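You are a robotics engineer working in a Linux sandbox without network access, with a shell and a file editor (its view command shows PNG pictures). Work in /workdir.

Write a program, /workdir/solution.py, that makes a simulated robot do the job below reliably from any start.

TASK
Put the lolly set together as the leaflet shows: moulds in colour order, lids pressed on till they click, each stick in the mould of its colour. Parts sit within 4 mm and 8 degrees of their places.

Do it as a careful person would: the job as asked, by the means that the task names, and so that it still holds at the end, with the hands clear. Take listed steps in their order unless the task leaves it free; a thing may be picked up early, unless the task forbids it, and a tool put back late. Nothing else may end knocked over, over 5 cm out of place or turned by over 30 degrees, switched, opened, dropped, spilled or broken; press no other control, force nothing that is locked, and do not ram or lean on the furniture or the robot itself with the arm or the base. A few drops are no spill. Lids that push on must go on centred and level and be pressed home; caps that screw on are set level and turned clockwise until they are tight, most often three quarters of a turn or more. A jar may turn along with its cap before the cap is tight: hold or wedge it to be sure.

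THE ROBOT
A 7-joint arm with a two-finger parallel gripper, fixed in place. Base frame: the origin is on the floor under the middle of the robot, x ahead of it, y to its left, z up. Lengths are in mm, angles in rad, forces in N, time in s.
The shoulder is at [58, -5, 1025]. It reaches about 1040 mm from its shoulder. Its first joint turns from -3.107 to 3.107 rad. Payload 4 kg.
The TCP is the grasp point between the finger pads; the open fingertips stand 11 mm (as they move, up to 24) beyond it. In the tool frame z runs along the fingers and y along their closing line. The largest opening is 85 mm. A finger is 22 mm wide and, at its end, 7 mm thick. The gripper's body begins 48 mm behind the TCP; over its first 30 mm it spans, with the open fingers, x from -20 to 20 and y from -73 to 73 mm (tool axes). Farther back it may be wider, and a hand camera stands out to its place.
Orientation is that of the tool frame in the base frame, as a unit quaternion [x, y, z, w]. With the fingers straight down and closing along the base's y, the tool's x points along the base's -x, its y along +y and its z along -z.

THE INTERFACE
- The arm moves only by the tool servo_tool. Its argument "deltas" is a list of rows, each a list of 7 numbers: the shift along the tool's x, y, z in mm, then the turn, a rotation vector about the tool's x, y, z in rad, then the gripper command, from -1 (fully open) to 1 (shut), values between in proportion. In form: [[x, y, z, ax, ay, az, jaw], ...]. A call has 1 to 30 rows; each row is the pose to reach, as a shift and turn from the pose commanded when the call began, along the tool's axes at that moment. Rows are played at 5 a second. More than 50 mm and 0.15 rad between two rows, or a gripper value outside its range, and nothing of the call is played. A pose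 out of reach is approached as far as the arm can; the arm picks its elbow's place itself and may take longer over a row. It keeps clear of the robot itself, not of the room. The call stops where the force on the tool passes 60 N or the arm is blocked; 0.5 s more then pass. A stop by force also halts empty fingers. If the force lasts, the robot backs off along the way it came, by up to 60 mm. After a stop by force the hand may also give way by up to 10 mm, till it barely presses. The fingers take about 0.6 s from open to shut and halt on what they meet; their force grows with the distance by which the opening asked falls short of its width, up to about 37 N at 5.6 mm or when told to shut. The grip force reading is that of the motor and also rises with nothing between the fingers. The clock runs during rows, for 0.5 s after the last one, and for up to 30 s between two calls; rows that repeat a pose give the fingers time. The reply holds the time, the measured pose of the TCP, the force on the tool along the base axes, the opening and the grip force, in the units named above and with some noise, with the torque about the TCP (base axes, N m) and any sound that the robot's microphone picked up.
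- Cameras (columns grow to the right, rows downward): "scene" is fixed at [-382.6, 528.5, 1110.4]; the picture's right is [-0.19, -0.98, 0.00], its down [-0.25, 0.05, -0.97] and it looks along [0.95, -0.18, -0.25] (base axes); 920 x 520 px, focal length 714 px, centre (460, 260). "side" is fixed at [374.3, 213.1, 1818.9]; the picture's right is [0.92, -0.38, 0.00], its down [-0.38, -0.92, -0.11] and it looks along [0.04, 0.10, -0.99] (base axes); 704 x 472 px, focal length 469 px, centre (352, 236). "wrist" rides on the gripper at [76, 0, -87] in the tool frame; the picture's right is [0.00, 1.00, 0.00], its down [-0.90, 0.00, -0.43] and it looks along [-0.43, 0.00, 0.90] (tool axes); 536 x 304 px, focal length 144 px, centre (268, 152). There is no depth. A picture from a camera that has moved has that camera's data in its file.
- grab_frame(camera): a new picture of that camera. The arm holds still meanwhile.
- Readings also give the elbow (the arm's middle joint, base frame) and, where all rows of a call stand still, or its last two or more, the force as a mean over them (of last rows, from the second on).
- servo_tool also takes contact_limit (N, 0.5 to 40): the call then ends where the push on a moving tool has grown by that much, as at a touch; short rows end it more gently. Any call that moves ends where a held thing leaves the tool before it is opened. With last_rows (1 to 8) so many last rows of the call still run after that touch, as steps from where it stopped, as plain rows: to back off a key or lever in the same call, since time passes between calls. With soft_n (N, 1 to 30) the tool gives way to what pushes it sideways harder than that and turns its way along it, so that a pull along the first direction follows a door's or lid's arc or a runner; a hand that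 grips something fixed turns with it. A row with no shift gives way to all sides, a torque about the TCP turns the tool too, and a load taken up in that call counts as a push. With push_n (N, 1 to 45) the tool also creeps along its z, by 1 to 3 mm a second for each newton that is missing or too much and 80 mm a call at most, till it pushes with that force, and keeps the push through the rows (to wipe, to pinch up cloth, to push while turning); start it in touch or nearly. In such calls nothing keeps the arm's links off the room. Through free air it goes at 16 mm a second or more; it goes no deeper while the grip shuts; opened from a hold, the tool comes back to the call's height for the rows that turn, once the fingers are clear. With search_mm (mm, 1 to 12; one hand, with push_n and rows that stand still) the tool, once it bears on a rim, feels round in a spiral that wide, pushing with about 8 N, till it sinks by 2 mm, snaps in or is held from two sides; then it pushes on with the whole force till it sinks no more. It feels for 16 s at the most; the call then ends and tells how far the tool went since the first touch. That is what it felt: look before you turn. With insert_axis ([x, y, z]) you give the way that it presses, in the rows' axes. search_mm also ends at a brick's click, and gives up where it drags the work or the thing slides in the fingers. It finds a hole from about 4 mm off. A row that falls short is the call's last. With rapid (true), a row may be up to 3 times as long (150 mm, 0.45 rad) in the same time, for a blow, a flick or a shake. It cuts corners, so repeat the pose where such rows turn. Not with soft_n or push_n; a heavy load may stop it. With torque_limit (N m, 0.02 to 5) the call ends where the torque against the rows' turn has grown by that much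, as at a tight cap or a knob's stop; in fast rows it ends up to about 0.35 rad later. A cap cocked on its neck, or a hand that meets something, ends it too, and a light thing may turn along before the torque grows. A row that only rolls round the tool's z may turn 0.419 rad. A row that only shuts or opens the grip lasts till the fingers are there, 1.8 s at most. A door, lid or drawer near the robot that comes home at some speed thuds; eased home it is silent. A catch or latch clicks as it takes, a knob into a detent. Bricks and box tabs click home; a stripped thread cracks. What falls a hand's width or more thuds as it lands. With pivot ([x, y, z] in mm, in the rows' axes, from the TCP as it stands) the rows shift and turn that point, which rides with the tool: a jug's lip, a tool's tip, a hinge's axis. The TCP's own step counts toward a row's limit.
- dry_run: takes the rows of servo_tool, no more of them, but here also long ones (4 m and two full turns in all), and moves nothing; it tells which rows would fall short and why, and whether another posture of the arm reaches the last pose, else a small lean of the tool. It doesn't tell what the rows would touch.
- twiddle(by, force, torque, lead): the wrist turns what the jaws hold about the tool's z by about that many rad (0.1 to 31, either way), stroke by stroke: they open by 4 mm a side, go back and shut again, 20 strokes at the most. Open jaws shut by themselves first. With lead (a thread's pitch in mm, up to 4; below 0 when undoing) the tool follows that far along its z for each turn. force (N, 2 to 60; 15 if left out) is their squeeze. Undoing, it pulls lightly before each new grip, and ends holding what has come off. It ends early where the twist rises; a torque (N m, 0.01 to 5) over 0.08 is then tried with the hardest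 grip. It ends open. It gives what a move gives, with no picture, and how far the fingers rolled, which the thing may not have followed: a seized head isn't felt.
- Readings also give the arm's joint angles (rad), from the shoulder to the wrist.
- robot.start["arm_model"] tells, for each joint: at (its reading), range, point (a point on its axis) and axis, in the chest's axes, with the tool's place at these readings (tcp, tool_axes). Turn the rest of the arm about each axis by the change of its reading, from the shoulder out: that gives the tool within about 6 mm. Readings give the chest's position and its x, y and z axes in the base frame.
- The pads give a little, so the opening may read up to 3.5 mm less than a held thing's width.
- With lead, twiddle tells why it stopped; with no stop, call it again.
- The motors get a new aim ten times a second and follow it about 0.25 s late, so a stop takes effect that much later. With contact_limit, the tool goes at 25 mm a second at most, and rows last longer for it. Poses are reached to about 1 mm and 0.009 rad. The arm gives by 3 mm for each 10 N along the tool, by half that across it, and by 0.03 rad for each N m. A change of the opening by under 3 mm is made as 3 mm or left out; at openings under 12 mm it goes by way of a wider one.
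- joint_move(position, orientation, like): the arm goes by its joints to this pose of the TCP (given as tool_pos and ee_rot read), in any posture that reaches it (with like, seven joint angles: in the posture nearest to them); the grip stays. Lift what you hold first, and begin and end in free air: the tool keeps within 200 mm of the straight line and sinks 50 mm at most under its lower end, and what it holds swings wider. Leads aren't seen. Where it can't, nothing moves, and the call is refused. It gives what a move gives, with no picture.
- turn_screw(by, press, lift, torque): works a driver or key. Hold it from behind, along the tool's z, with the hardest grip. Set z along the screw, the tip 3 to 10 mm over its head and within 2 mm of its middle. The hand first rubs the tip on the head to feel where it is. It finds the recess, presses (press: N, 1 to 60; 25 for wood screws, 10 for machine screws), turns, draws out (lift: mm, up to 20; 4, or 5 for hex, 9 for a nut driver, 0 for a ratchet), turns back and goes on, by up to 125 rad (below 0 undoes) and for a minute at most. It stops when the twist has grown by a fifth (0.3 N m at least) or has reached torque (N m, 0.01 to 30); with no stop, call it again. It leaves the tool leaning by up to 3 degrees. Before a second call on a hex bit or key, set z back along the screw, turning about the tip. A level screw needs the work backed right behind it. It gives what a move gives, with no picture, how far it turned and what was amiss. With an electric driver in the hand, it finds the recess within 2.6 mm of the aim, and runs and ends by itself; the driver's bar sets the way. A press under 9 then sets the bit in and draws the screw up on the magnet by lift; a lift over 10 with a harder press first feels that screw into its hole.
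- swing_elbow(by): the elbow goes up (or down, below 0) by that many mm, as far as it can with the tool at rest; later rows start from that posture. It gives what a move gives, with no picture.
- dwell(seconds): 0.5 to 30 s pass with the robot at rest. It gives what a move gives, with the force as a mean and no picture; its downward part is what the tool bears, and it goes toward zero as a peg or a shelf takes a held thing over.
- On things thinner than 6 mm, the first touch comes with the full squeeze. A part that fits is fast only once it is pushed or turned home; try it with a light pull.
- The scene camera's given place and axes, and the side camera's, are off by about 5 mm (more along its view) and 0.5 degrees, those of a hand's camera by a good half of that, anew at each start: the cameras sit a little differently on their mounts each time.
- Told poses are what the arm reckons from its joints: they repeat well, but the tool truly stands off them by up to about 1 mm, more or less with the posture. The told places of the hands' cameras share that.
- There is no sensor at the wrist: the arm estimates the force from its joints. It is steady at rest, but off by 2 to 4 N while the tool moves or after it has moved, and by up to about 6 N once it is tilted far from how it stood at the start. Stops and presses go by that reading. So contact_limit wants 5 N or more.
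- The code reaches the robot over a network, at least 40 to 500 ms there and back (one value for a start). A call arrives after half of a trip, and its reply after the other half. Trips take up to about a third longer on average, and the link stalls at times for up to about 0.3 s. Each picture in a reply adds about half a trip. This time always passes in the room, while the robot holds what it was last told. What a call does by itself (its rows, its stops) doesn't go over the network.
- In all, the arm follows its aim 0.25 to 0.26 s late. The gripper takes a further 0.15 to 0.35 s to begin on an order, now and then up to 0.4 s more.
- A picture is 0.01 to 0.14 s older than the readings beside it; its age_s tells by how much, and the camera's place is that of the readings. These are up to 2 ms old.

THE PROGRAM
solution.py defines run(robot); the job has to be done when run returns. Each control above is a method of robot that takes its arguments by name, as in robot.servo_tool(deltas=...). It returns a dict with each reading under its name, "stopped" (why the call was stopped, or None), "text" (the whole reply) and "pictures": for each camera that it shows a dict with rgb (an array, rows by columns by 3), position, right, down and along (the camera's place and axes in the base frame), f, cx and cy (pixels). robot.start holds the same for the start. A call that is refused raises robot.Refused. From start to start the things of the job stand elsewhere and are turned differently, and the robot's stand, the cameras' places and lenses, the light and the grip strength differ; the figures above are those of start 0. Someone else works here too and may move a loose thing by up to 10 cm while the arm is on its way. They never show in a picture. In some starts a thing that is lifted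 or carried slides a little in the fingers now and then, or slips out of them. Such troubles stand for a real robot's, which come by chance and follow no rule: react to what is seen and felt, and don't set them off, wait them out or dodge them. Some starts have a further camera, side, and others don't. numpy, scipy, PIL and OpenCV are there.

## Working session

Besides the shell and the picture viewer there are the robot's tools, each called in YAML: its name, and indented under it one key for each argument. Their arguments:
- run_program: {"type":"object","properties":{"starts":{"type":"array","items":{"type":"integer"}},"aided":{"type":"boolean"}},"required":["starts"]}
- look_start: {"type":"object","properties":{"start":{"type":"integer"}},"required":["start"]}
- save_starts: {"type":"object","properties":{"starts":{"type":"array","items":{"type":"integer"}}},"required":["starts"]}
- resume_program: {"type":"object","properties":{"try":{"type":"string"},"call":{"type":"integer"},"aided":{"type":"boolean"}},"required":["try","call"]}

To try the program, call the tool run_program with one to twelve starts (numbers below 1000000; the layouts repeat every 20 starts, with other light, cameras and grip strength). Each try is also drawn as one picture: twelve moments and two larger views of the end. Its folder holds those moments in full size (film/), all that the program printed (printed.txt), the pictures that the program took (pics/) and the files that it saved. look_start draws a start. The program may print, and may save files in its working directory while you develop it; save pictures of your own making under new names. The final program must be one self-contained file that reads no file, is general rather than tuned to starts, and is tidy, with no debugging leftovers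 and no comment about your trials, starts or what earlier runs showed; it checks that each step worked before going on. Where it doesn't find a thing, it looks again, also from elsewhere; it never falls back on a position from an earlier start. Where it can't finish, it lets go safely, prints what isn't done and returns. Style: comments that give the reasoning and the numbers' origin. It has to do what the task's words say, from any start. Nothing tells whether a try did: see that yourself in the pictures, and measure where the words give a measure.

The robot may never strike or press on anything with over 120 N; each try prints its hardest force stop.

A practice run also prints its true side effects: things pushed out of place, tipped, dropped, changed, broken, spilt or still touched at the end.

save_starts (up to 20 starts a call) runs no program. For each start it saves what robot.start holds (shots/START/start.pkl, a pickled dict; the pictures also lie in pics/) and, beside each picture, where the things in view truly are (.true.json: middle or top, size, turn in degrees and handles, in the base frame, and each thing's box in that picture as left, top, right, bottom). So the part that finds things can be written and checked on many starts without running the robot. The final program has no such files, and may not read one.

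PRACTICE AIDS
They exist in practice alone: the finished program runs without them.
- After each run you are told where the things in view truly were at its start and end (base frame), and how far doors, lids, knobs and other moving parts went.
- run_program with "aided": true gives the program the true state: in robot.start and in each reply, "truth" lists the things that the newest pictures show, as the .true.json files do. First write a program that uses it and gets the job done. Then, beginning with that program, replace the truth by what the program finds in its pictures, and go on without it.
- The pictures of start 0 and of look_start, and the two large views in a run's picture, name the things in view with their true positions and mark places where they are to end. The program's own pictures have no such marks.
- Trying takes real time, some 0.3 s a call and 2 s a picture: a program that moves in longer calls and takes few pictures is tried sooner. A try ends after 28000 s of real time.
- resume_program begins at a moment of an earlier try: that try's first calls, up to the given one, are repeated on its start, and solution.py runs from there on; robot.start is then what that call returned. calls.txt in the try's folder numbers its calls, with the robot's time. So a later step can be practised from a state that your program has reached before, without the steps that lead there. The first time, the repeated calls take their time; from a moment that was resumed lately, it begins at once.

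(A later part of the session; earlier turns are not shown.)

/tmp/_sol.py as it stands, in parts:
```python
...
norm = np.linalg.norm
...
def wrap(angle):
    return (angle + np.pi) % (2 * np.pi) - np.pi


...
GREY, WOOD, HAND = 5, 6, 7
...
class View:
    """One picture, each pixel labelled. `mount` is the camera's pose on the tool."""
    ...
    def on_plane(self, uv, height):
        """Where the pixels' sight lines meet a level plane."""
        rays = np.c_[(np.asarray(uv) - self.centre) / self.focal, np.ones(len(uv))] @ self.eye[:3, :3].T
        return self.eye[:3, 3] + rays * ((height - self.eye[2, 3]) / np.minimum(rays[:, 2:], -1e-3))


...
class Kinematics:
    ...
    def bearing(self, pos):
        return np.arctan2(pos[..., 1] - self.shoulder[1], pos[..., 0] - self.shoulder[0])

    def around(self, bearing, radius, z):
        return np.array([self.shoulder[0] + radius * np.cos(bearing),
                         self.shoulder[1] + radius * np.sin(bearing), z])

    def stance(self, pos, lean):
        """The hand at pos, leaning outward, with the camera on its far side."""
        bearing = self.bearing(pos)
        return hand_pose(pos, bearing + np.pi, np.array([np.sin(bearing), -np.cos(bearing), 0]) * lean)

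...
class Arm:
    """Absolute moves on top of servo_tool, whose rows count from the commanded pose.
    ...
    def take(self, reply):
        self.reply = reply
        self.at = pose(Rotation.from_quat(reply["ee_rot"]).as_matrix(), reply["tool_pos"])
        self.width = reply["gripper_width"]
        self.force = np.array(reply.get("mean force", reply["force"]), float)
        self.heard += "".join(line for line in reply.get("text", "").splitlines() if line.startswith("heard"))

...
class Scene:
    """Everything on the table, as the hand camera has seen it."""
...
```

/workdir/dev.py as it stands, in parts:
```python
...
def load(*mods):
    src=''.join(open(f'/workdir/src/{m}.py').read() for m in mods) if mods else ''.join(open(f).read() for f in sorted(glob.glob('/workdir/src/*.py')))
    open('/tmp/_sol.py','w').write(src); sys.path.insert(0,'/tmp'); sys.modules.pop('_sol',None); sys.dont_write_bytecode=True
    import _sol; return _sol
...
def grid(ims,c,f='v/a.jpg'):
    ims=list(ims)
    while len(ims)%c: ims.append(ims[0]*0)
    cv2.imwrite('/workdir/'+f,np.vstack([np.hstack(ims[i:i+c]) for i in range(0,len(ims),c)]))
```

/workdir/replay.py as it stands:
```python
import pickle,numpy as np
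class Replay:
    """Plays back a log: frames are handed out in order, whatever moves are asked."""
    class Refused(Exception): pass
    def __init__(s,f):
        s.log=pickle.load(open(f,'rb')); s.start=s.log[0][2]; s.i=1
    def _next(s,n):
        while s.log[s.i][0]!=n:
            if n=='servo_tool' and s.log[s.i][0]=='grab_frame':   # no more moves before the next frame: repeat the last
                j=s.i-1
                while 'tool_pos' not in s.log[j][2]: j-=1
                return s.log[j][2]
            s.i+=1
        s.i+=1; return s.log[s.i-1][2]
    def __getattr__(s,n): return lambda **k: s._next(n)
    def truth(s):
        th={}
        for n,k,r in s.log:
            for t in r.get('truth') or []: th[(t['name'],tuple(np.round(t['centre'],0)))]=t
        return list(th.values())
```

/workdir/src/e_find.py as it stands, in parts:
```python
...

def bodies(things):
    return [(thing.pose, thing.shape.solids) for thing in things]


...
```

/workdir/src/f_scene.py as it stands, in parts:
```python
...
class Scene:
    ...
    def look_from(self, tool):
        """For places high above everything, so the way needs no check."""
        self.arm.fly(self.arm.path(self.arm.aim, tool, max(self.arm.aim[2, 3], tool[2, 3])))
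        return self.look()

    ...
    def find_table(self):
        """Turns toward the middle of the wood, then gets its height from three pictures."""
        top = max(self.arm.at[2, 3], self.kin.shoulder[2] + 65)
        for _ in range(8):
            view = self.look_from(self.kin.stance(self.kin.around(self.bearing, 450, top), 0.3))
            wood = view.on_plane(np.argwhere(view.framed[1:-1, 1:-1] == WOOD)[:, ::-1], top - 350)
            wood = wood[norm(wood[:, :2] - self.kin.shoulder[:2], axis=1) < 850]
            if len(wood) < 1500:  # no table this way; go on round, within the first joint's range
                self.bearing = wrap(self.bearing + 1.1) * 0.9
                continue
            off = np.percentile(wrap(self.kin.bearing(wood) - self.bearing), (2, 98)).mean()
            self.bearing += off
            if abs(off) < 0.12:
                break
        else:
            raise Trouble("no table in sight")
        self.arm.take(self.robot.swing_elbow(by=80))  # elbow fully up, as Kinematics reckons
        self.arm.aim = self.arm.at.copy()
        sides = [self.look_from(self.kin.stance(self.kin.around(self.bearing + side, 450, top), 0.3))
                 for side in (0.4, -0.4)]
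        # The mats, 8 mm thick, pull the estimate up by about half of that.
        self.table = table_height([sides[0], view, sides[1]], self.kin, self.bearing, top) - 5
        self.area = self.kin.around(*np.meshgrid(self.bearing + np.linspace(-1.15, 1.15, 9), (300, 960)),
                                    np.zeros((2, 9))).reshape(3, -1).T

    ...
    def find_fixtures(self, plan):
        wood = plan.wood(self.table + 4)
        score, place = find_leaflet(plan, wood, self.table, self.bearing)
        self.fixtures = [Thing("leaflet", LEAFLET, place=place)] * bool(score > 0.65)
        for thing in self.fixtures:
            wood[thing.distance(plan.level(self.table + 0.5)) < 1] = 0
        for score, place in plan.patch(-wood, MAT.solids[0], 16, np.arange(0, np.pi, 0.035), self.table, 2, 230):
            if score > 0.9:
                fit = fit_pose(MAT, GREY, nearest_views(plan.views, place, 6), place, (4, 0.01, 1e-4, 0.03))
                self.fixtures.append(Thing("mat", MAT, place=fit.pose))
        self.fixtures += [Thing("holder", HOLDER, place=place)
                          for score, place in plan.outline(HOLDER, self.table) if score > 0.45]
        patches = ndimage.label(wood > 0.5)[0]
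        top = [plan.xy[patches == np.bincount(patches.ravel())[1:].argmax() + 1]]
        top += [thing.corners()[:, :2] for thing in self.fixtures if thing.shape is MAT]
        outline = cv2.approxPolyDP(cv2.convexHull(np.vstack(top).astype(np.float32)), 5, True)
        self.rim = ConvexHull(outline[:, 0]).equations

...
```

run_program:
  starts: [0,1,3,4,6,11,13,14,15,17,18,19]
  aided: true

```text
start 0: the program ran to its end; ended at 67 s after 33 calls; force stops 0; side effects: none; picture: runs/011_start0/film.png
truly, at the start (base frame, mm): lolly rack middle [482.0, 473.0, 773.0], turned -117.0 degrees; red lolly mould middle [380.0, 620.0, 793.0], turned -51.0 degrees; red lolly stick middle [714.0, 259.0, 800.0], turned -45.0 degrees; orange lolly mould middle [300.0, 680.0, 793.0], turned -98.0 degrees; orange lolly stick middle [814.0, 159.0, 800.0], turned -45.0 degrees; yellow lolly mould middle [355.0, 533.0, 793.0], turned -45.0 degrees; yellow lolly stick middle [681.0, 292.0, 800.0], turned -45.0 degrees; green lolly mould middle [214.0, 559.0, 793.0], turned -80.0 degrees; green lolly stick middle [782.0, 191.0, 800.0], turned -45.0 degrees; blue lolly mould middle [272.0, 523.0, 793.0], turned -90.0 degrees; blue lolly stick middle [748.0, 225.0, 800.0], turned -45.0 degrees; drip lid middle [721.0, 346.0, 755.0], turned -4.0 degrees; drip lid middle [613.0, 112.0, 755.0], turned -113.0 degrees; drip lid middle [665.0, 199.0, 755.0], turned 168.0 degrees; drip lid middle [704.0, 114.0, 755.0], turned -45.0 degrees; drip lid middle [763.0, 71.0, 755.0], turned -128.0 degrees
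truly, at the end (base frame, mm): lolly rack middle [482.0, 473.0, 773.0], turned -117.0 degrees; red lolly mould middle [380.0, 620.0, 793.0], turned -51.0 degrees; red lolly stick middle [714.0, 259.0, 800.0], turned -45.0 degrees; orange lolly mould middle [300.0, 680.0, 793.0], turned -98.0 degrees; orange lolly stick middle [814.0, 159.0, 800.0], turned -45.0 degrees; yellow lolly mould middle [355.0, 533.0, 793.0], turned -45.0 degrees; yellow lolly stick middle [681.0, 292.0, 800.0], turned -45.0 degrees; green lolly mould middle [214.0, 559.0, 793.0], turned -80.0 degrees; green lolly stick middle [782.0, 191.0, 800.0], turned -45.0 degrees; blue lolly mould middle [272.0, 523.0, 793.0], turned -90.0 degrees; blue lolly stick middle [748.0, 225.0, 800.0], turned -45.0 degrees; drip lid middle [721.0, 346.0, 755.0], turned -4.0 degrees; drip lid middle [613.0, 112.0, 755.0], turned -113.0 degrees; drip lid middle [665.0, 199.0, 755.0], turned 168.0 degrees; drip lid middle [704.0, 114.0, 755.0], turned -45.0 degrees; drip lid middle [763.0, 71.0, 755.0], turned -128.0 degrees
missing [] ['leaflet', 'mat', 'mat', 'holder', 'block']

start 1: the program ran to its end; ended at 72 s after 35 calls; force stops 0; side effects: none; picture: runs/011_start1/film.png
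truly, at the start (base frame, mm): lolly rack middle [498.0, 232.0, 773.0], turned -149.0 degrees; red lolly mould middle [210.0, 449.0, 793.0], turned 22.0 degrees; red lolly stick middle [714.0, 117.0, 800.0], turned -45.0 degrees; orange lolly mould middle [421.0, 511.0, 793.0], turned 128.0 degrees; orange lolly stick middle [814.0, 18.0, 800.0], turned -45.0 degrees; yellow lolly mould middle [300.0, 330.0, 793.0], turned -103.0 degrees; yellow lolly stick middle [681.0, 150.0, 800.0], turned -45.0 degrees; green lolly mould middle [301.0, 580.0, 793.0], turned -8.0 degrees; green lolly stick middle [782.0, 50.0, 800.0], turned -45.0 degrees; blue lolly mould middle [337.0, 510.0, 793.0], turned 133.0 degrees; blue lolly stick middle [748.0, 84.0, 800.0], turned -45.0 degrees; drip lid middle [735.0, 173.0, 755.0], turned -14.0 degrees; drip lid middle [771.0, -3.0, 755.0], turned -125.0 degrees; drip lid middle [668.0, 78.0, 755.0], turned 99.0 degrees; drip lid middle [681.0, -132.0, 753.0], turned 91.0 degrees; drip lid middle [631.0, -79.0, 754.0], turned -151.0 degrees
truly, at the end (base frame, mm): lolly rack middle [498.0, 232.0, 773.0], turned -149.0 degrees; red lolly mould middle [210.0, 449.0, 793.0], turned 22.0 degrees; red lolly stick middle [714.0, 117.0, 800.0], turned -45.0 degrees; orange lolly mould middle [421.0, 511.0, 793.0], turned 128.0 degrees; orange lolly stick middle [814.0, 18.0, 800.0], turned -45.0 degrees; yellow lolly mould middle [300.0, 330.0, 793.0], turned -103.0 degrees; yellow lolly stick middle [681.0, 150.0, 800.0], turned -45.0 degrees; green lolly mould middle [301.0, 580.0, 793.0], turned -8.0 degrees; green lolly stick middle [782.0, 50.0, 800.0], turned -45.0 degrees; blue lolly mould middle [337.0, 510.0, 793.0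], turned 133.0 degrees; blue lolly stick middle [748.0, 84.0, 800.0], turned -45.0 degrees; drip lid middle [735.0, 173.0, 755.0], turned -14.0 degrees; drip lid middle [771.0, -3.0, 755.0], turned -125.0 degrees; drip lid middle [668.0, 78.0, 755.0], turned 99.0 degrees; drip lid middle [681.0, -132.0, 753.0], turned 91.0 degrees; drip lid middle [631.0, -79.0, 754.0], turned -151.0 degrees
missing [] ['leaflet', 'mat', 'mat', 'holder', 'block']

start 3: the program ran to its end; ended at 57 s after 33 calls; force stops 0; side effects: none; picture: runs/011_start3/film.png
truly, at the start (base frame, mm): lolly rack middle [435.0, 313.0, 773.0], turned 45.0 degrees; red lolly mould middle [150.0, 658.0, 785.0], turned 135.0 degrees; red lolly stick middle [647.0, 202.0, 800.0], turned -51.0 degrees; orange lolly mould middle [94.0, 534.0, 793.0], turned 118.0 degrees; orange lolly stick middle [735.0, 92.0, 800.0], turned -51.0 degrees; yellow lolly mould middle [227.0, 377.0, 793.0], turned -125.0 degrees; yellow lolly stick middle [618.0, 239.0, 800.0], turned -51.0 degrees; green lolly mould middle [267.0, 626.0, 793.0], turned -99.0 degrees; green lolly stick middle [707.0, 128.0, 800.0], turned -51.0 degrees; blue lolly mould middle [139.0, 467.0, 793.0], turned 170.0 degrees; blue lolly stick middle [677.0, 165.0, 800.0], turned -51.0 degrees; drip lid middle [484.0, 133.0, 755.0], turned 36.0 degrees; drip lid middle [636.0, 151.0, 755.0], turned -140.0 degrees; drip lid middle [579.0, 126.0, 755.0], turned -125.0 degrees; drip lid middle [562.0, 9.0, 755.0], turned 56.0 degrees; drip lid middle [703.0, 46.0, 755.0], turned 50.0 degrees
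truly, at the end (base frame, mm): lolly rack middle [435.0, 313.0, 773.0], turned 45.0 degrees; red lolly mould middle [150.0, 658.0, 785.0], turned 135.0 degrees; red lolly stick middle [647.0, 202.0, 800.0], turned -51.0 degrees; orange lolly mould middle [94.0, 534.0, 793.0], turned 118.0 degrees; orange lolly stick middle [735.0, 92.0, 800.0], turned -51.0 degrees; yellow lolly mould middle [227.0, 377.0, 793.0], turned -125.0 degrees; yellow lolly stick middle [618.0, 239.0, 800.0], turned -51.0 degrees; green lolly mould middle [267.0, 626.0, 793.0], turned -99.0 degrees; green lolly stick middle [707.0, 128.0, 800.0], turned -51.0 degrees; blue lolly mould middle [139.0, 467.0, 793.0], turned 170.0 degrees; blue lolly stick middle [677.0, 165.0, 800.0], turned -51.0 degrees; drip lid middle [484.0, 133.0, 755.0], turned 36.0 degrees; drip lid middle [636.0, 151.0, 755.0], turned -140.0 degrees; drip lid middle [579.0, 126.0, 755.0], turned -125.0 degrees; drip lid middle [562.0, 9.0, 755.0], turned 56.0 degrees; drip lid middle [703.0, 46.0, 755.0], turned 50.0 degrees
missing [] ['leaflet', 'mat', 'mat', 'holder', 'block']

start 4: the program ran to its end; ended at 62 s after 37 calls; force stops 0; side effects: none; picture: runs/011_start4/film.png
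truly, at the start (base frame, mm): lolly rack middle [562.0, 245.0, 773.0], turned 44.0 degrees; red lolly mould middle [238.0, 368.0, 793.0], turned 174.0 degrees; red lolly stick middle [742.0, 78.0, 800.0], turned -42.0 degrees; orange lolly mould middle [177.0, 426.0, 793.0], turned 44.0 degrees; orange lolly stick middle [847.0, -16.0, 800.0], turned -42.0 degrees; yellow lolly mould middle [335.0, 286.0, 793.0], turned 51.0 degrees; yellow lolly stick middle [707.0, 109.0, 800.0], turned -42.0 degrees; green lolly mould middle [443.0, 442.0, 793.0], turned -35.0 degrees; green lolly stick middle [814.0, 14.0, 800.0], turned -42.0 degrees; blue lolly mould middle [305.0, 512.0, 793.0], turned -23.0 degrees; blue lolly stick middle [777.0, 47.0, 800.0], turned -42.0 degrees; drip lid middle [645.0, 72.0, 755.0], turned 49.0 degrees; drip lid middle [719.0, 36.0, 755.0], turned -130.0 degrees; drip lid middle [708.0, -98.0, 755.0], turned -115.0 degrees; drip lid middle [685.0, -150.0, 751.0], turned -128.0 degrees; drip lid middle [866.0, 30.0, 755.0], turned 47.0 degrees
truly, at the end (base frame, mm): lolly rack middle [562.0, 245.0, 773.0], turned 44.0 degrees; red lolly mould middle [238.0, 368.0, 793.0], turned 174.0 degrees; red lolly stick middle [742.0, 78.0, 800.0], turned -42.0 degrees; orange lolly mould middle [177.0, 426.0, 793.0], turned 44.0 degrees; orange lolly stick middle [847.0, -16.0, 800.0], turned -42.0 degrees; yellow lolly mould middle [335.0, 286.0, 793.0], turned 51.0 degrees; yellow lolly stick middle [707.0, 109.0, 800.0], turned -42.0 degrees; green lolly mould middle [443.0, 442.0, 793.0], turned -35.0 degrees; green lolly stick middle [814.0, 14.0, 800.0], turned -42.0 degrees; blue lolly mould middle [305.0, 512.0, 793.0], turned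 -23.0 degrees; blue lolly stick middle [777.0, 47.0, 800.0], turned -42.0 degrees; drip lid middle [645.0, 72.0, 755.0], turned 49.0 degrees; drip lid middle [719.0, 36.0, 755.0], turned -130.0 degrees; drip lid middle [708.0, -98.0, 755.0], turned -115.0 degrees; drip lid middle [685.0, -150.0, 751.0], turned -128.0 degrees; drip lid middle [866.0, 30.0, 755.0], turned 47.0 degrees
missing [] ['leaflet', 'mat', 'mat', 'holder', 'block']

start 6: the program crashed; ended at 23 s after 16 calls; force stops 0; side effects: none; picture: runs/011_start6/film.png
truly, at the start (base frame, mm): lolly rack middle [517.0, 348.0, 773.0], turned 78.0 degrees; red lolly mould middle [253.0, 421.0, 793.0], turned 41.0 degrees; red lolly stick middle [714.0, 188.0, 800.0], turned -45.0 degrees; orange lolly mould middle [374.0, 555.0, 793.0], turned -95.0 degrees; orange lolly stick middle [814.0, 88.0, 800.0], turned -45.0 degrees; yellow lolly mould middle [457.0, 455.0, 756.0], turned -19.0 degrees; yellow lolly stick middle [681.0, 221.0, 800.0], turned -45.0 degrees; green lolly mould middle [130.0, 580.0, 785.0], turned 104.0 degrees; green lolly stick middle [782.0, 120.0, 800.0], turned -45.0 degrees; blue lolly mould middle [188.0, 486.0, 793.0], turned 147.0 degrees; blue lolly stick middle [748.0, 155.0, 800.0], turned -45.0 degrees; drip lid middle [693.0, 285.0, 753.0], turned 130.0 degrees; drip lid middle [637.0, 109.0, 755.0], turned -45.0 degrees; drip lid middle [663.0, 44.0, 755.0], turned -70.0 degrees; drip lid middle [581.0, 63.0, 755.0], turned 9.0 degrees; drip lid middle [701.0, -45.0, 755.0], turned 71.0 degrees
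truly, at the end (base frame, mm): lolly rack middle [517.0, 348.0, 773.0], turned 78.0 degrees; red lolly mould middle [253.0, 421.0, 793.0], turned 41.0 degrees; red lolly stick middle [714.0, 188.0, 800.0], turned -45.0 degrees; orange lolly mould middle [374.0, 555.0, 793.0], turned -95.0 degrees; orange lolly stick middle [814.0, 88.0, 800.0], turned -45.0 degrees; yellow lolly mould middle [457.0, 455.0, 756.0], turned -19.0 degrees; yellow lolly stick middle [681.0, 221.0, 800.0], turned -45.0 degrees; green lolly mould middle [130.0, 580.0, 785.0], turned 104.0 degrees; green lolly stick middle [782.0, 120.0, 800.0], turned -45.0 degrees; blue lolly mould middle [188.0, 486.0, 793.0], turned 147.0 degrees; blue lolly stick middle [748.0, 155.0, 800.0], turned -45.0 degrees; drip lid middle [693.0, 285.0, 753.0], turned 130.0 degrees; drip lid middle [637.0, 109.0, 755.0], turned -45.0 degrees; drip lid middle [663.0, 44.0, 755.0], turned -70.0 degrees; drip lid middle [581.0, 63.0, 755.0], turned 9.0 degrees; drip lid middle [701.0, -45.0, 755.0], turned 71.0 degrees
Traceback (most recent call last):
  File "solution.py", line 1100, in run
    try: _run(rec)
         ~~~~^^^^^
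  File "solution.py", line 1085, in run
    arm=Arm(robot); sc=Scene(robot,arm); sc.first_survey()
                                         ~~~~~~~~~~~~~~~^^
  File "solution.py", line 1040, in first_survey
    self.find_table()
    ~~~~~~~~~~~~~~~^^
  File "solution.py", line 917, in find_table
    raise Trouble("no table in sight")
<run_path>.Trouble: no table in sight

start 11: the program ran to its end; ended at 60 s after 36 calls; force stops 0; side effects: none; picture: runs/011_start11/film.png
truly, at the start (base frame, mm): lolly rack middle [388.0, 317.0, 773.0], turned 180.0 degrees; red lolly mould middle [134.0, 645.0, 785.0], turned 138.0 degrees; red lolly stick middle [638.0, 194.0, 800.0], turned -51.0 degrees; orange lolly mould middle [149.0, 491.0, 793.0], turned -51.0 degrees; orange lolly stick middle [727.0, 85.0, 800.0], turned -51.0 degrees; yellow lolly mould middle [366.0, 531.0, 793.0], turned 171.0 degrees; yellow lolly stick middle [608.0, 231.0, 800.0], turned -51.0 degrees; green lolly mould middle [325.0, 583.0, 793.0], turned 120.0 degrees; green lolly stick middle [698.0, 120.0, 800.0], turned -51.0 degrees; blue lolly mould middle [184.0, 431.0, 793.0], turned 10.0 degrees; blue lolly stick middle [667.0, 158.0, 800.0], turned -51.0 degrees; drip lid middle [523.0, 160.0, 755.0], turned -51.0 degrees; drip lid middle [633.0, 83.0, 755.0], turned -19.0 degrees; drip lid middle [574.0, 21.0, 755.0], turned -172.0 degrees; drip lid middle [515.0, 62.0, 755.0], turned -57.0 degrees; drip lid middle [658.0, -20.0, 753.0], turned -34.0 degrees
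truly, at the end (base frame, mm): lolly rack middle [388.0, 317.0, 773.0], turned 180.0 degrees; red lolly mould middle [134.0, 645.0, 785.0], turned 138.0 degrees; red lolly stick middle [638.0, 194.0, 800.0], turned -51.0 degrees; orange lolly mould middle [149.0, 491.0, 793.0], turned -51.0 degrees; orange lolly stick middle [727.0, 85.0, 800.0], turned -51.0 degrees; yellow lolly mould middle [366.0, 531.0, 793.0], turned 171.0 degrees; yellow lolly stick middle [608.0, 231.0, 800.0], turned -51.0 degrees; green lolly mould middle [325.0, 583.0, 793.0], turned 120.0 degrees; green lolly stick middle [698.0, 120.0, 800.0], turned -51.0 degrees; blue lolly mould middle [184.0, 431.0, 793.0], turned 10.0 degrees; blue lolly stick middle [667.0, 158.0, 800.0], turned -51.0 degrees; drip lid middle [523.0, 160.0, 755.0], turned -51.0 degrees; drip lid middle [633.0, 83.0, 755.0], turned -19.0 degrees; drip lid middle [574.0, 21.0, 755.0], turned -172.0 degrees; drip lid middle [515.0, 62.0, 755.0], turned -57.0 degrees; drip lid middle [658.0, -20.0, 753.0], turned -34.0 degrees
missing [] ['leaflet', 'mat', 'mat', 'holder', 'block']

start 13: the program ran to its end; ended at 65 s after 33 calls; force stops 0; side effects: none; picture: runs/011_start13/film.png
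truly, at the start (base frame, mm): lolly rack middle [429.0, 499.0, 773.0], turned 50.0 degrees; red lolly mould middle [243.0, 497.0, 793.0], turned 124.0 degrees; red lolly stick middle [679.0, 294.0, 800.0], turned -45.0 degrees; orange lolly mould middle [134.0, 668.0, 793.0], turned 26.0 degrees; orange lolly stick middle [779.0, 194.0, 800.0], turned -45.0 degrees; yellow lolly mould middle [369.0, 610.0, 793.0], turned -38.0 degrees; yellow lolly stick middle [646.0, 327.0, 800.0], turned -45.0 degrees; green lolly mould middle [279.0, 750.0, 793.0], turned -112.0 degrees; green lolly stick middle [747.0, 226.0, 800.0], turned -45.0 degrees; blue lolly mould middle [318.0, 660.0, 793.0], turned -53.0 degrees; blue lolly stick middle [712.0, 261.0, 800.0], turned -45.0 degrees; drip lid middle [516.0, 234.0, 755.0], turned 155.0 degrees; drip lid middle [633.0, 203.0, 755.0], turned -55.0 degrees; drip lid middle [822.0, 175.0, 751.0], turned -47.0 degrees; drip lid middle [554.0, 168.0, 755.0], turned -104.0 degrees; drip lid middle [664.0, 38.0, 752.0], turned -61.0 degrees
truly, at the end (base frame, mm): lolly rack middle [429.0, 499.0, 773.0], turned 50.0 degrees; red lolly mould middle [243.0, 497.0, 793.0], turned 124.0 degrees; red lolly stick middle [679.0, 294.0, 800.0], turned -45.0 degrees; orange lolly mould middle [134.0, 668.0, 793.0], turned 26.0 degrees; orange lolly stick middle [779.0, 194.0, 800.0], turned -45.0 degrees; yellow lolly mould middle [369.0, 610.0, 793.0], turned -38.0 degrees; yellow lolly stick middle [646.0, 327.0, 800.0], turned -45.0 degrees; green lolly mould middle [279.0, 750.0, 793.0], turned -112.0 degrees; green lolly stick middle [747.0, 226.0, 800.0], turned -45.0 degrees; blue lolly mould middle [318.0, 660.0, 793.0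], turned -53.0 degrees; blue lolly stick middle [712.0, 261.0, 800.0], turned -45.0 degrees; drip lid middle [516.0, 234.0, 755.0], turned 155.0 degrees; drip lid middle [633.0, 203.0, 755.0], turned -55.0 degrees; drip lid middle [822.0, 175.0, 751.0], turned -47.0 degrees; drip lid middle [554.0, 168.0, 755.0], turned -104.0 degrees; drip lid middle [664.0, 38.0, 752.0], turned -61.0 degrees
missing [] ['leaflet', 'mat', 'mat', 'holder', 'block']

start 14: the program crashed; ended at 20 s after 16 calls; force stops 0; side effects: none; picture: runs/011_start14/film.png
truly, at the start (base frame, mm): lolly rack middle [509.0, 258.0, 773.0], turned -101.0 degrees; red lolly mould middle [180.0, 559.0, 785.0], turned -103.0 degrees; red lolly stick middle [714.0, 117.0, 800.0], turned -45.0 degrees; orange lolly mould middle [447.0, 495.0, 793.0], turned 109.0 degrees; orange lolly stick middle [814.0, 17.0, 800.0], turned -45.0 degrees; yellow lolly mould middle [311.0, 322.0, 793.0], turned -49.0 degrees; yellow lolly stick middle [681.0, 150.0, 800.0], turned -45.0 degrees; green lolly mould middle [311.0, 566.0, 793.0], turned 45.0 degrees; green lolly stick middle [782.0, 49.0, 800.0], turned -45.0 degrees; blue lolly mould middle [390.0, 458.0, 793.0], turned -42.0 degrees; blue lolly stick middle [748.0, 84.0, 800.0], turned -45.0 degrees; drip lid middle [532.0, 34.0, 751.0], turned -179.0 degrees; drip lid middle [603.0, -22.0, 755.0], turned 82.0 degrees; drip lid middle [721.0, -49.0, 755.0], turned -37.0 degrees; drip lid middle [776.0, -77.0, 753.0], turned -50.0 degrees; drip lid middle [798.0, 107.0, 755.0], turned -130.0 degrees
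truly, at the end (base frame, mm): lolly rack middle [509.0, 258.0, 773.0], turned -101.0 degrees; red lolly mould middle [180.0, 559.0, 785.0], turned -103.0 degrees; red lolly stick middle [714.0, 117.0, 800.0], turned -45.0 degrees; orange lolly mould middle [447.0, 495.0, 793.0], turned 109.0 degrees; orange lolly stick middle [814.0, 17.0, 800.0], turned -45.0 degrees; yellow lolly mould middle [311.0, 322.0, 793.0], turned -49.0 degrees; yellow lolly stick middle [681.0, 150.0, 800.0], turned -45.0 degrees; green lolly mould middle [311.0, 566.0, 793.0], turned 45.0 degrees; green lolly stick middle [782.0, 49.0, 800.0], turned -45.0 degrees; blue lolly mould middle [390.0, 458.0, 793.0], turned -42.0 degrees; blue lolly stick middle [748.0, 84.0, 800.0], turned -45.0 degrees; drip lid middle [532.0, 34.0, 751.0], turned -179.0 degrees; drip lid middle [603.0, -22.0, 755.0], turned 82.0 degrees; drip lid middle [721.0, -49.0, 755.0], turned -37.0 degrees; drip lid middle [776.0, -77.0, 753.0], turned -50.0 degrees; drip lid middle [798.0, 107.0, 755.0], turned -130.0 degrees
Traceback (most recent call last):
  File "solution.py", line 1100, in run
    try: _run(rec)
         ~~~~^^^^^
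  File "solution.py", line 1085, in run
    arm=Arm(robot); sc=Scene(robot,arm); sc.first_survey()
                                         ~~~~~~~~~~~~~~~^^
  File "solution.py", line 1040, in first_survey
    self.find_table()
    ~~~~~~~~~~~~~~~^^
  File "solution.py", line 917, in find_table
    raise Trouble("no table in sight")
<run_path>.Trouble: no table in sight

start 15: the program ran to its end; ended at 75 s after 34 calls; force stops 0; side effects: none; picture: runs/011_start15/film.png
truly, at the start (base frame, mm): lolly rack middle [491.0, 386.0, 773.0], turned -124.0 degrees; red lolly mould middle [338.0, 636.0, 793.0], turned 54.0 degrees; red lolly stick middle [726.0, 280.0, 800.0], turned -51.0 degrees; orange lolly mould middle [123.0, 631.0, 785.0], turned -63.0 degrees; orange lolly stick middle [814.0, 170.0, 800.0], turned -51.0 degrees; yellow lolly mould middle [427.0, 566.0, 793.0], turned -35.0 degrees; yellow lolly stick middle [697.0, 317.0, 800.0], turned -51.0 degrees; green lolly mould middle [258.0, 478.0, 793.0], turned 71.0 degrees; green lolly stick middle [786.0, 206.0, 800.0], turned -51.0 degrees; blue lolly mould middle [187.0, 566.0, 793.0], turned -24.0 degrees; blue lolly stick middle [755.0, 244.0, 800.0], turned -51.0 degrees; drip lid middle [615.0, 264.0, 755.0], turned -69.0 degrees; drip lid middle [611.0, 108.0, 754.0], turned -44.0 degrees; drip lid middle [703.0, 38.0, 755.0], turned -176.0 degrees; drip lid middle [699.0, 138.0, 755.0], turned -51.0 degrees; drip lid middle [755.0, 87.0, 755.0], turned -80.0 degrees
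truly, at the end (base frame, mm): lolly rack middle [491.0, 386.0, 773.0], turned -124.0 degrees; red lolly mould middle [338.0, 636.0, 793.0], turned 54.0 degrees; red lolly stick middle [726.0, 280.0, 800.0], turned -51.0 degrees; orange lolly mould middle [123.0, 631.0, 785.0], turned -63.0 degrees; orange lolly stick middle [814.0, 170.0, 800.0], turned -51.0 degrees; yellow lolly mould middle [427.0, 566.0, 793.0], turned -35.0 degrees; yellow lolly stick middle [697.0, 317.0, 800.0], turned -51.0 degrees; green lolly mould middle [258.0, 478.0, 793.0], turned 71.0 degrees; green lolly stick middle [786.0, 206.0, 800.0], turned -51.0 degrees; blue lolly mould middle [187.0, 566.0, 793.0], turned -24.0 degrees; blue lolly stick middle [755.0, 244.0, 800.0], turned -51.0 degrees; drip lid middle [615.0, 264.0, 755.0], turned -69.0 degrees; drip lid middle [611.0, 108.0, 754.0], turned -44.0 degrees; drip lid middle [703.0, 38.0, 755.0], turned -176.0 degrees; drip lid middle [699.0, 138.0, 755.0], turned -51.0 degrees; drip lid middle [755.0, 87.0, 755.0], turned -80.0 degrees
missing [] ['leaflet', 'mat', 'mat', 'holder', 'block']

start 17: the program crashed; ended at 19 s after 16 calls; force stops 0; side effects: none; picture: runs/011_start17/film.png
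truly, at the start (base frame, mm): lolly rack middle [447.0, 274.0, 773.0], turned -148.0 degrees; red lolly mould middle [312.0, 448.0, 793.0], turned 31.0 degrees; red lolly stick middle [643.0, 127.0, 800.0], turned -46.0 degrees; orange lolly mould middle [358.0, 485.0, 793.0], turned 60.0 degrees; orange lolly stick middle [741.0, 25.0, 800.0], turned -46.0 degrees; yellow lolly mould middle [277.0, 239.0, 751.0], turned 115.0 degrees; yellow lolly stick middle [611.0, 160.0, 800.0], turned -46.0 degrees; green lolly mould middle [192.0, 391.0, 793.0], turned -90.0 degrees; green lolly stick middle [710.0, 58.0, 800.0], turned -46.0 degrees; blue lolly mould middle [92.0, 464.0, 793.0], turned 4.0 degrees; blue lolly stick middle [676.0, 93.0, 800.0], turned -46.0 degrees; drip lid middle [456.0, 32.0, 754.0], turned -90.0 degrees; drip lid middle [634.0, -71.0, 755.0], turned 35.0 degrees; drip lid middle [540.0, -57.0, 754.0], turned 10.0 degrees; drip lid middle [661.0, 36.0, 755.0], turned 34.0 degrees; drip lid middle [589.0, -112.0, 753.0], turned 21.0 degrees
truly, at the end (base frame, mm): lolly rack middle [447.0, 274.0, 773.0], turned -148.0 degrees; red lolly mould middle [312.0, 448.0, 793.0], turned 31.0 degrees; red lolly stick middle [643.0, 127.0, 800.0], turned -46.0 degrees; orange lolly mould middle [358.0, 485.0, 793.0], turned 60.0 degrees; orange lolly stick middle [741.0, 25.0, 800.0], turned -46.0 degrees; yellow lolly mould middle [277.0, 239.0, 751.0], turned 115.0 degrees; yellow lolly stick middle [611.0, 160.0, 800.0], turned -46.0 degrees; green lolly mould middle [192.0, 391.0, 793.0], turned -90.0 degrees; green lolly stick middle [710.0, 58.0, 800.0], turned -46.0 degrees; blue lolly mould middle [92.0, 464.0, 793.0], turned 4.0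 degrees; blue lolly stick middle [676.0, 93.0, 800.0], turned -46.0 degrees; drip lid middle [456.0, 32.0, 754.0], turned -90.0 degrees; drip lid middle [634.0, -71.0, 755.0], turned 35.0 degrees; drip lid middle [540.0, -57.0, 754.0], turned 10.0 degrees; drip lid middle [661.0, 36.0, 755.0], turned 34.0 degrees; drip lid middle [589.0, -112.0, 753.0], turned 21.0 degrees
Traceback (most recent call last):
  File "solution.py", line 1100, in run
    try: _run(rec)
         ~~~~^^^^^
  File "solution.py", line 1085, in run
    arm=Arm(robot); sc=Scene(robot,arm); sc.first_survey()
                                         ~~~~~~~~~~~~~~~^^
  File "solution.py", line 1040, in first_survey
    self.find_table()
    ~~~~~~~~~~~~~~~^^
  File "solution.py", line 917, in find_table
    raise Trouble("no table in sight")
<run_path>.Trouble: no table in sight

start 18: the program ran to its end; ended at 72 s after 33 calls; force stops 0; side effects: none; picture: runs/011_start18/film.png
truly, at the start (base frame, mm): lolly rack middle [478.0, 231.0, 773.0], turned -80.0 degrees; red lolly mould middle [133.0, 505.0, 785.0], turned 139.0 degrees; red lolly stick middle [679.0, 91.0, 800.0], turned -44.0 degrees; orange lolly mould middle [143.0, 389.0, 793.0], turned -166.0 degrees; orange lolly stick middle [780.0, -8.0, 800.0], turned -44.0 degrees; yellow lolly mould middle [410.0, 418.0, 793.0], turned 111.0 degrees; yellow lolly stick middle [646.0, 124.0, 800.0], turned -44.0 degrees; green lolly mould middle [249.0, 349.0, 793.0], turned 172.0 degrees; green lolly stick middle [747.0, 24.0, 800.0], turned -44.0 degrees; blue lolly mould middle [320.0, 474.0, 793.0], turned 91.0 degrees; blue lolly stick middle [713.0, 58.0, 800.0], turned -44.0 degrees; drip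 lid middle [485.0, -7.0, 753.0], turned -109.0 degrees; drip lid middle [603.0, 12.0, 755.0], turned -44.0 degrees; drip lid middle [586.0, -82.0, 755.0], turned -10.0 degrees; drip lid middle [705.0, -17.0, 755.0], turned -148.0 degrees; drip lid middle [694.0, -134.0, 755.0], turned 2.0 degrees
truly, at the end (base frame, mm): lolly rack middle [478.0, 231.0, 773.0], turned -80.0 degrees; red lolly mould middle [133.0, 505.0, 785.0], turned 139.0 degrees; red lolly stick middle [679.0, 91.0, 800.0], turned -44.0 degrees; orange lolly mould middle [143.0, 389.0, 793.0], turned -166.0 degrees; orange lolly stick middle [780.0, -8.0, 800.0], turned -44.0 degrees; yellow lolly mould middle [410.0, 418.0, 793.0], turned 111.0 degrees; yellow lolly stick middle [646.0, 124.0, 800.0], turned -44.0 degrees; green lolly mould middle [249.0, 349.0, 793.0], turned 172.0 degrees; green lolly stick middle [747.0, 24.0, 800.0], turned -44.0 degrees; blue lolly mould middle [320.0, 474.0, 793.0], turned 91.0 degrees; blue lolly stick middle [713.0, 58.0, 800.0], turned -44.0 degrees; drip lid middle [485.0, -7.0, 753.0], turned -109.0 degrees; drip lid middle [603.0, 12.0, 755.0], turned -44.0 degrees; drip lid middle [586.0, -82.0, 755.0], turned -10.0 degrees; drip lid middle [705.0, -17.0, 755.0], turned -148.0 degrees; drip lid middle [694.0, -134.0, 755.0], turned 2.0 degrees
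missing [] ['leaflet', 'mat', 'mat', 'holder', 'block']

start 19: the program ran to its end; ended at 73 s after 40 calls; force stops 0; side effects: none; picture: runs/011_start19/film.png
truly, at the start (base frame, mm): lolly rack middle [546.0, 308.0, 773.0], turned 30.0 degrees; red lolly mould middle [350.0, 610.0, 793.0], turned 4.0 degrees; red lolly stick middle [714.0, 188.0, 800.0], turned -45.0 degrees; orange lolly mould middle [436.0, 573.0, 793.0], turned 152.0 degrees; orange lolly stick middle [814.0, 88.0, 800.0], turned -45.0 degrees; yellow lolly mould middle [386.0, 349.0, 751.0], turned -5.0 degrees; yellow lolly stick middle [681.0, 221.0, 800.0], turned -45.0 degrees; green lolly mould middle [172.0, 544.0, 793.0], turned -71.0 degrees; green lolly stick middle [782.0, 120.0, 800.0], turned -45.0 degrees; blue lolly mould middle [257.0, 411.0, 793.0], turned -58.0 degrees; blue lolly stick middle [748.0, 155.0, 800.0], turned -45.0 degrees; drip lid middle [577.0, 164.0, 754.0], turned 96.0 degrees; drip lid middle [663.0, -20.0, 755.0], turned 83.0 degrees; drip lid middle [678.0, 132.0, 755.0], turned 0.0 degrees; drip lid middle [718.0, 70.0, 755.0], turned 43.0 degrees; drip lid middle [858.0, 124.0, 755.0], turned -146.0 degrees
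truly, at the end (base frame, mm): lolly rack middle [546.0, 308.0, 773.0], turned 30.0 degrees; red lolly mould middle [350.0, 610.0, 793.0], turned 4.0 degrees; red lolly stick middle [714.0, 188.0, 800.0], turned -45.0 degrees; orange lolly mould middle [436.0, 573.0, 793.0], turned 152.0 degrees; orange lolly stick middle [814.0, 88.0, 800.0], turned -45.0 degrees; yellow lolly mould middle [386.0, 349.0, 751.0], turned -5.0 degrees; yellow lolly stick middle [681.0, 221.0, 800.0], turned -45.0 degrees; green lolly mould middle [172.0, 544.0, 793.0], turned -71.0 degrees; green lolly stick middle [782.0, 120.0, 800.0], turned -45.0 degrees; blue lolly mould middle [257.0, 411.0, 793.0], turned -58.0 degrees; blue lolly stick middle [748.0, 155.0, 800.0], turned -45.0 degrees; drip lid middle [577.0, 164.0, 754.0], turned 96.0 degrees; drip lid middle [663.0, -20.0, 755.0], turned 83.0 degrees; drip lid middle [678.0, 132.0, 755.0], turned 0.0 degrees; drip lid middle [718.0, 70.0, 755.0], turned 43.0 degrees; drip lid middle [858.0, 124.0, 755.0], turned -146.0 degrees
missing [] ['leaflet', 'mat', 'mat', 'holder', 'block']
```

```bash
cd /workdir; cat > t_tab.py <<'EOF'
import sys,numpy as np,dev,cv2
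from replay import Replay
S=dev.load()
ims=[]
for f in sys.argv[1:]:
    R=Replay(f); arm=S.Arm(R); sc=S.Scene(R,arm); k=0
    for n,kw,r in R.log:
        if 'tool_pos' in r: arm.take(r)
        if n=='grab_frame' and k<3:
            p=r['pictures']['wrist']; v=S.View(p,sc.gain,arm.at,arm.width,sc.told); k+=1
            im=p['rgb'][:,:,::-1].copy(); m=v.framed[1:-1,1:-1]==S.WOOD; im[m]=im[m]*0.5+np.array([0,127,0])
            cv2.putText(im,'%.2f'%arm.kin.bearing(arm.at[:3,3]),(10,30),0,1,(0,0,255),2); ims.append(im)
dev.grid(ims,3)
EOF
python3 t_tab.py runs/011_start{6,14,17}/log.pkl
```

```text
(no output)
```

View /workdir/v/a.jpg

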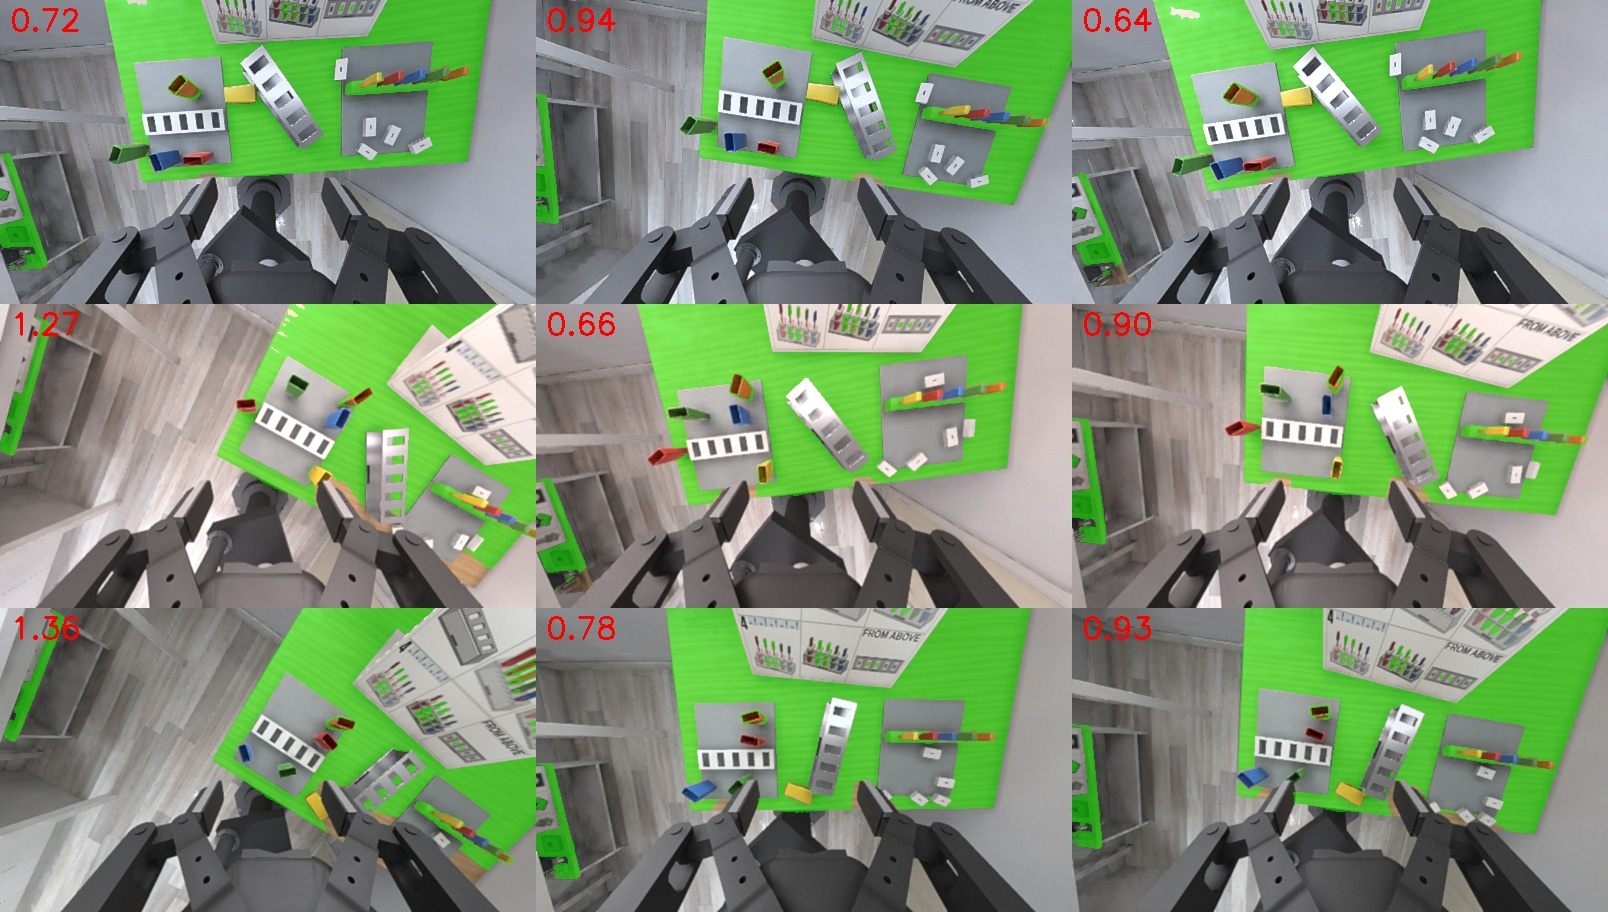

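```bash
cd /workdir; cat > ed.py <<'EOF'
def sub(f,a,b):
    f='/workdir/src/'+f if '/' not in f else f
    s=open(f).read(); assert s.count(a)==1,(f,a,s.count(a)); open(f,'w').write(s.replace(a,b))
EOF
python3 - <<'EOF'
from ed import sub
sub('e_find.py','''def bodies(things):''','''def largest_patch(mask):
    patches = ndimage.label(mask)[0]
    return mask & (patches == np.bincount(patches.ravel(), mask.ravel()).argmax())


def bodies(things):''')
sub('f_scene.py','''        for _ in range(8):
            view = self.look_from(self.kin.stance(self.kin.around(self.bearing, 450, top), 0.3))
            wood = view.on_plane(np.argwhere(view.framed[1:-1, 1:-1] == WOOD)[:, ::-1], top - 350)
''','''        for attempt in range(10):
            view = self.look_from(self.kin.stance(self.kin.around(self.bearing, 450, top), 0.3))
            # Other furniture is wooden too. Closing the gaps joins the table's own pieces.
            patch = largest_patch(ndimage.binary_closing(view.framed[1:-1, 1:-1] == WOOD, iterations=6))
            wood = view.on_plane(np.argwhere(patch)[:, ::-1], top - 350)
''')
sub('f_scene.py','''            if abs(off) < 0.12:
''','''            if abs(off) < 0.1 + 0.03 * attempt:
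''')
sub('f_scene.py','''        patches = ndimage.label(wood > 0.5)[0]
        top = [plan.xy[patches == np.bincount(patches.ravel())[1:].argmax() + 1]]
''','''        top = [plan.xy[largest_patch(wood > 0.5)]]
''')
EOF
cat > t_tab2.py <<'EOF'
import sys,numpy as np,dev,cv2,glob
from replay import Replay
from scipy import ndimage
S=dev.load()
for f in sorted(glob.glob('runs/01[01]_*/log.pkl')):
    R=Replay(f); arm=S.Arm(R); sc=S.Scene(R,arm); k=0; o=[]
    for n,kw,r in R.log:
        if 'tool_pos' in r: arm.take(r)
        if n=='swing_elbow': break
        if n=='grab_frame' and k<4:
            p=r['pictures']['wrist']; v=S.View(p,sc.gain,arm.at,arm.width,sc.told); k+=1; b=arm.kin.bearing(arm.at[:3,3])
            patch=S.largest_patch(ndimage.binary_closing(v.framed[1:-1,1:-1]==S.WOOD,iterations=6))
            wood=v.on_plane(np.argwhere(patch)[:,::-1],arm.at[2,3]-350); wood=wood[S.norm(wood[:,:2]-arm.kin.shoulder[:2],axis=1)<850]
            o.append('%.2f>%.2f'%(b,b+np.percentile(S.wrap(arm.kin.bearing(wood)-b),(2,98)).mean()))
    print(f[9:17],*o)
EOF
python3 t_tab2.py; export OMP_NUM_THREADS=1 OPENBLAS_NUM_THREADS=1
```

```text
start10/ 0.69>0.57
start12/ 0.95>0.82 0.82>0.82
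start16/ 0.42>0.51 0.56>0.52 0.80>0.53
start2/l 1.44>0.82 0.83>0.56
start5/l 0.08>0.65 0.58>0.72 0.73>0.72
start7/l 1.00>0.76 0.76>0.75
start8/l -0.27>0.43 0.43>0.55 0.59>0.59 0.82>0.60
start9/l 0.28>0.46 0.46>0.50
start0/l 0.40>0.69 0.71>0.70
start1/l -0.46>0.21 0.21>0.44 0.46>0.45
start11/ 0.15>0.56 0.56>0.57 0.70>0.57
start13/ 1.51>0.82 0.82>0.76
start14/ 1.27>0.66 0.66>0.59 0.90>0.60 0.62>0.46
start15/ 0.12>0.63 0.64>0.72
start17/ 1.36>0.77 0.78>0.57 0.93>0.58 0.63>0.55
start18/ 0.61>0.49 0.82>0.56
start19/ 0.08>0.48 0.55>0.58 0.69>0.64 0.91>0.65
start3/l 1.27>0.77 0.77>0.69
start4/l 1.06>0.54 0.56>0.41 0.78>0.52 0.94>0.53
start6/l 0.72>0.63 0.94>0.64 0.64>0.62 0.91>0.64
```

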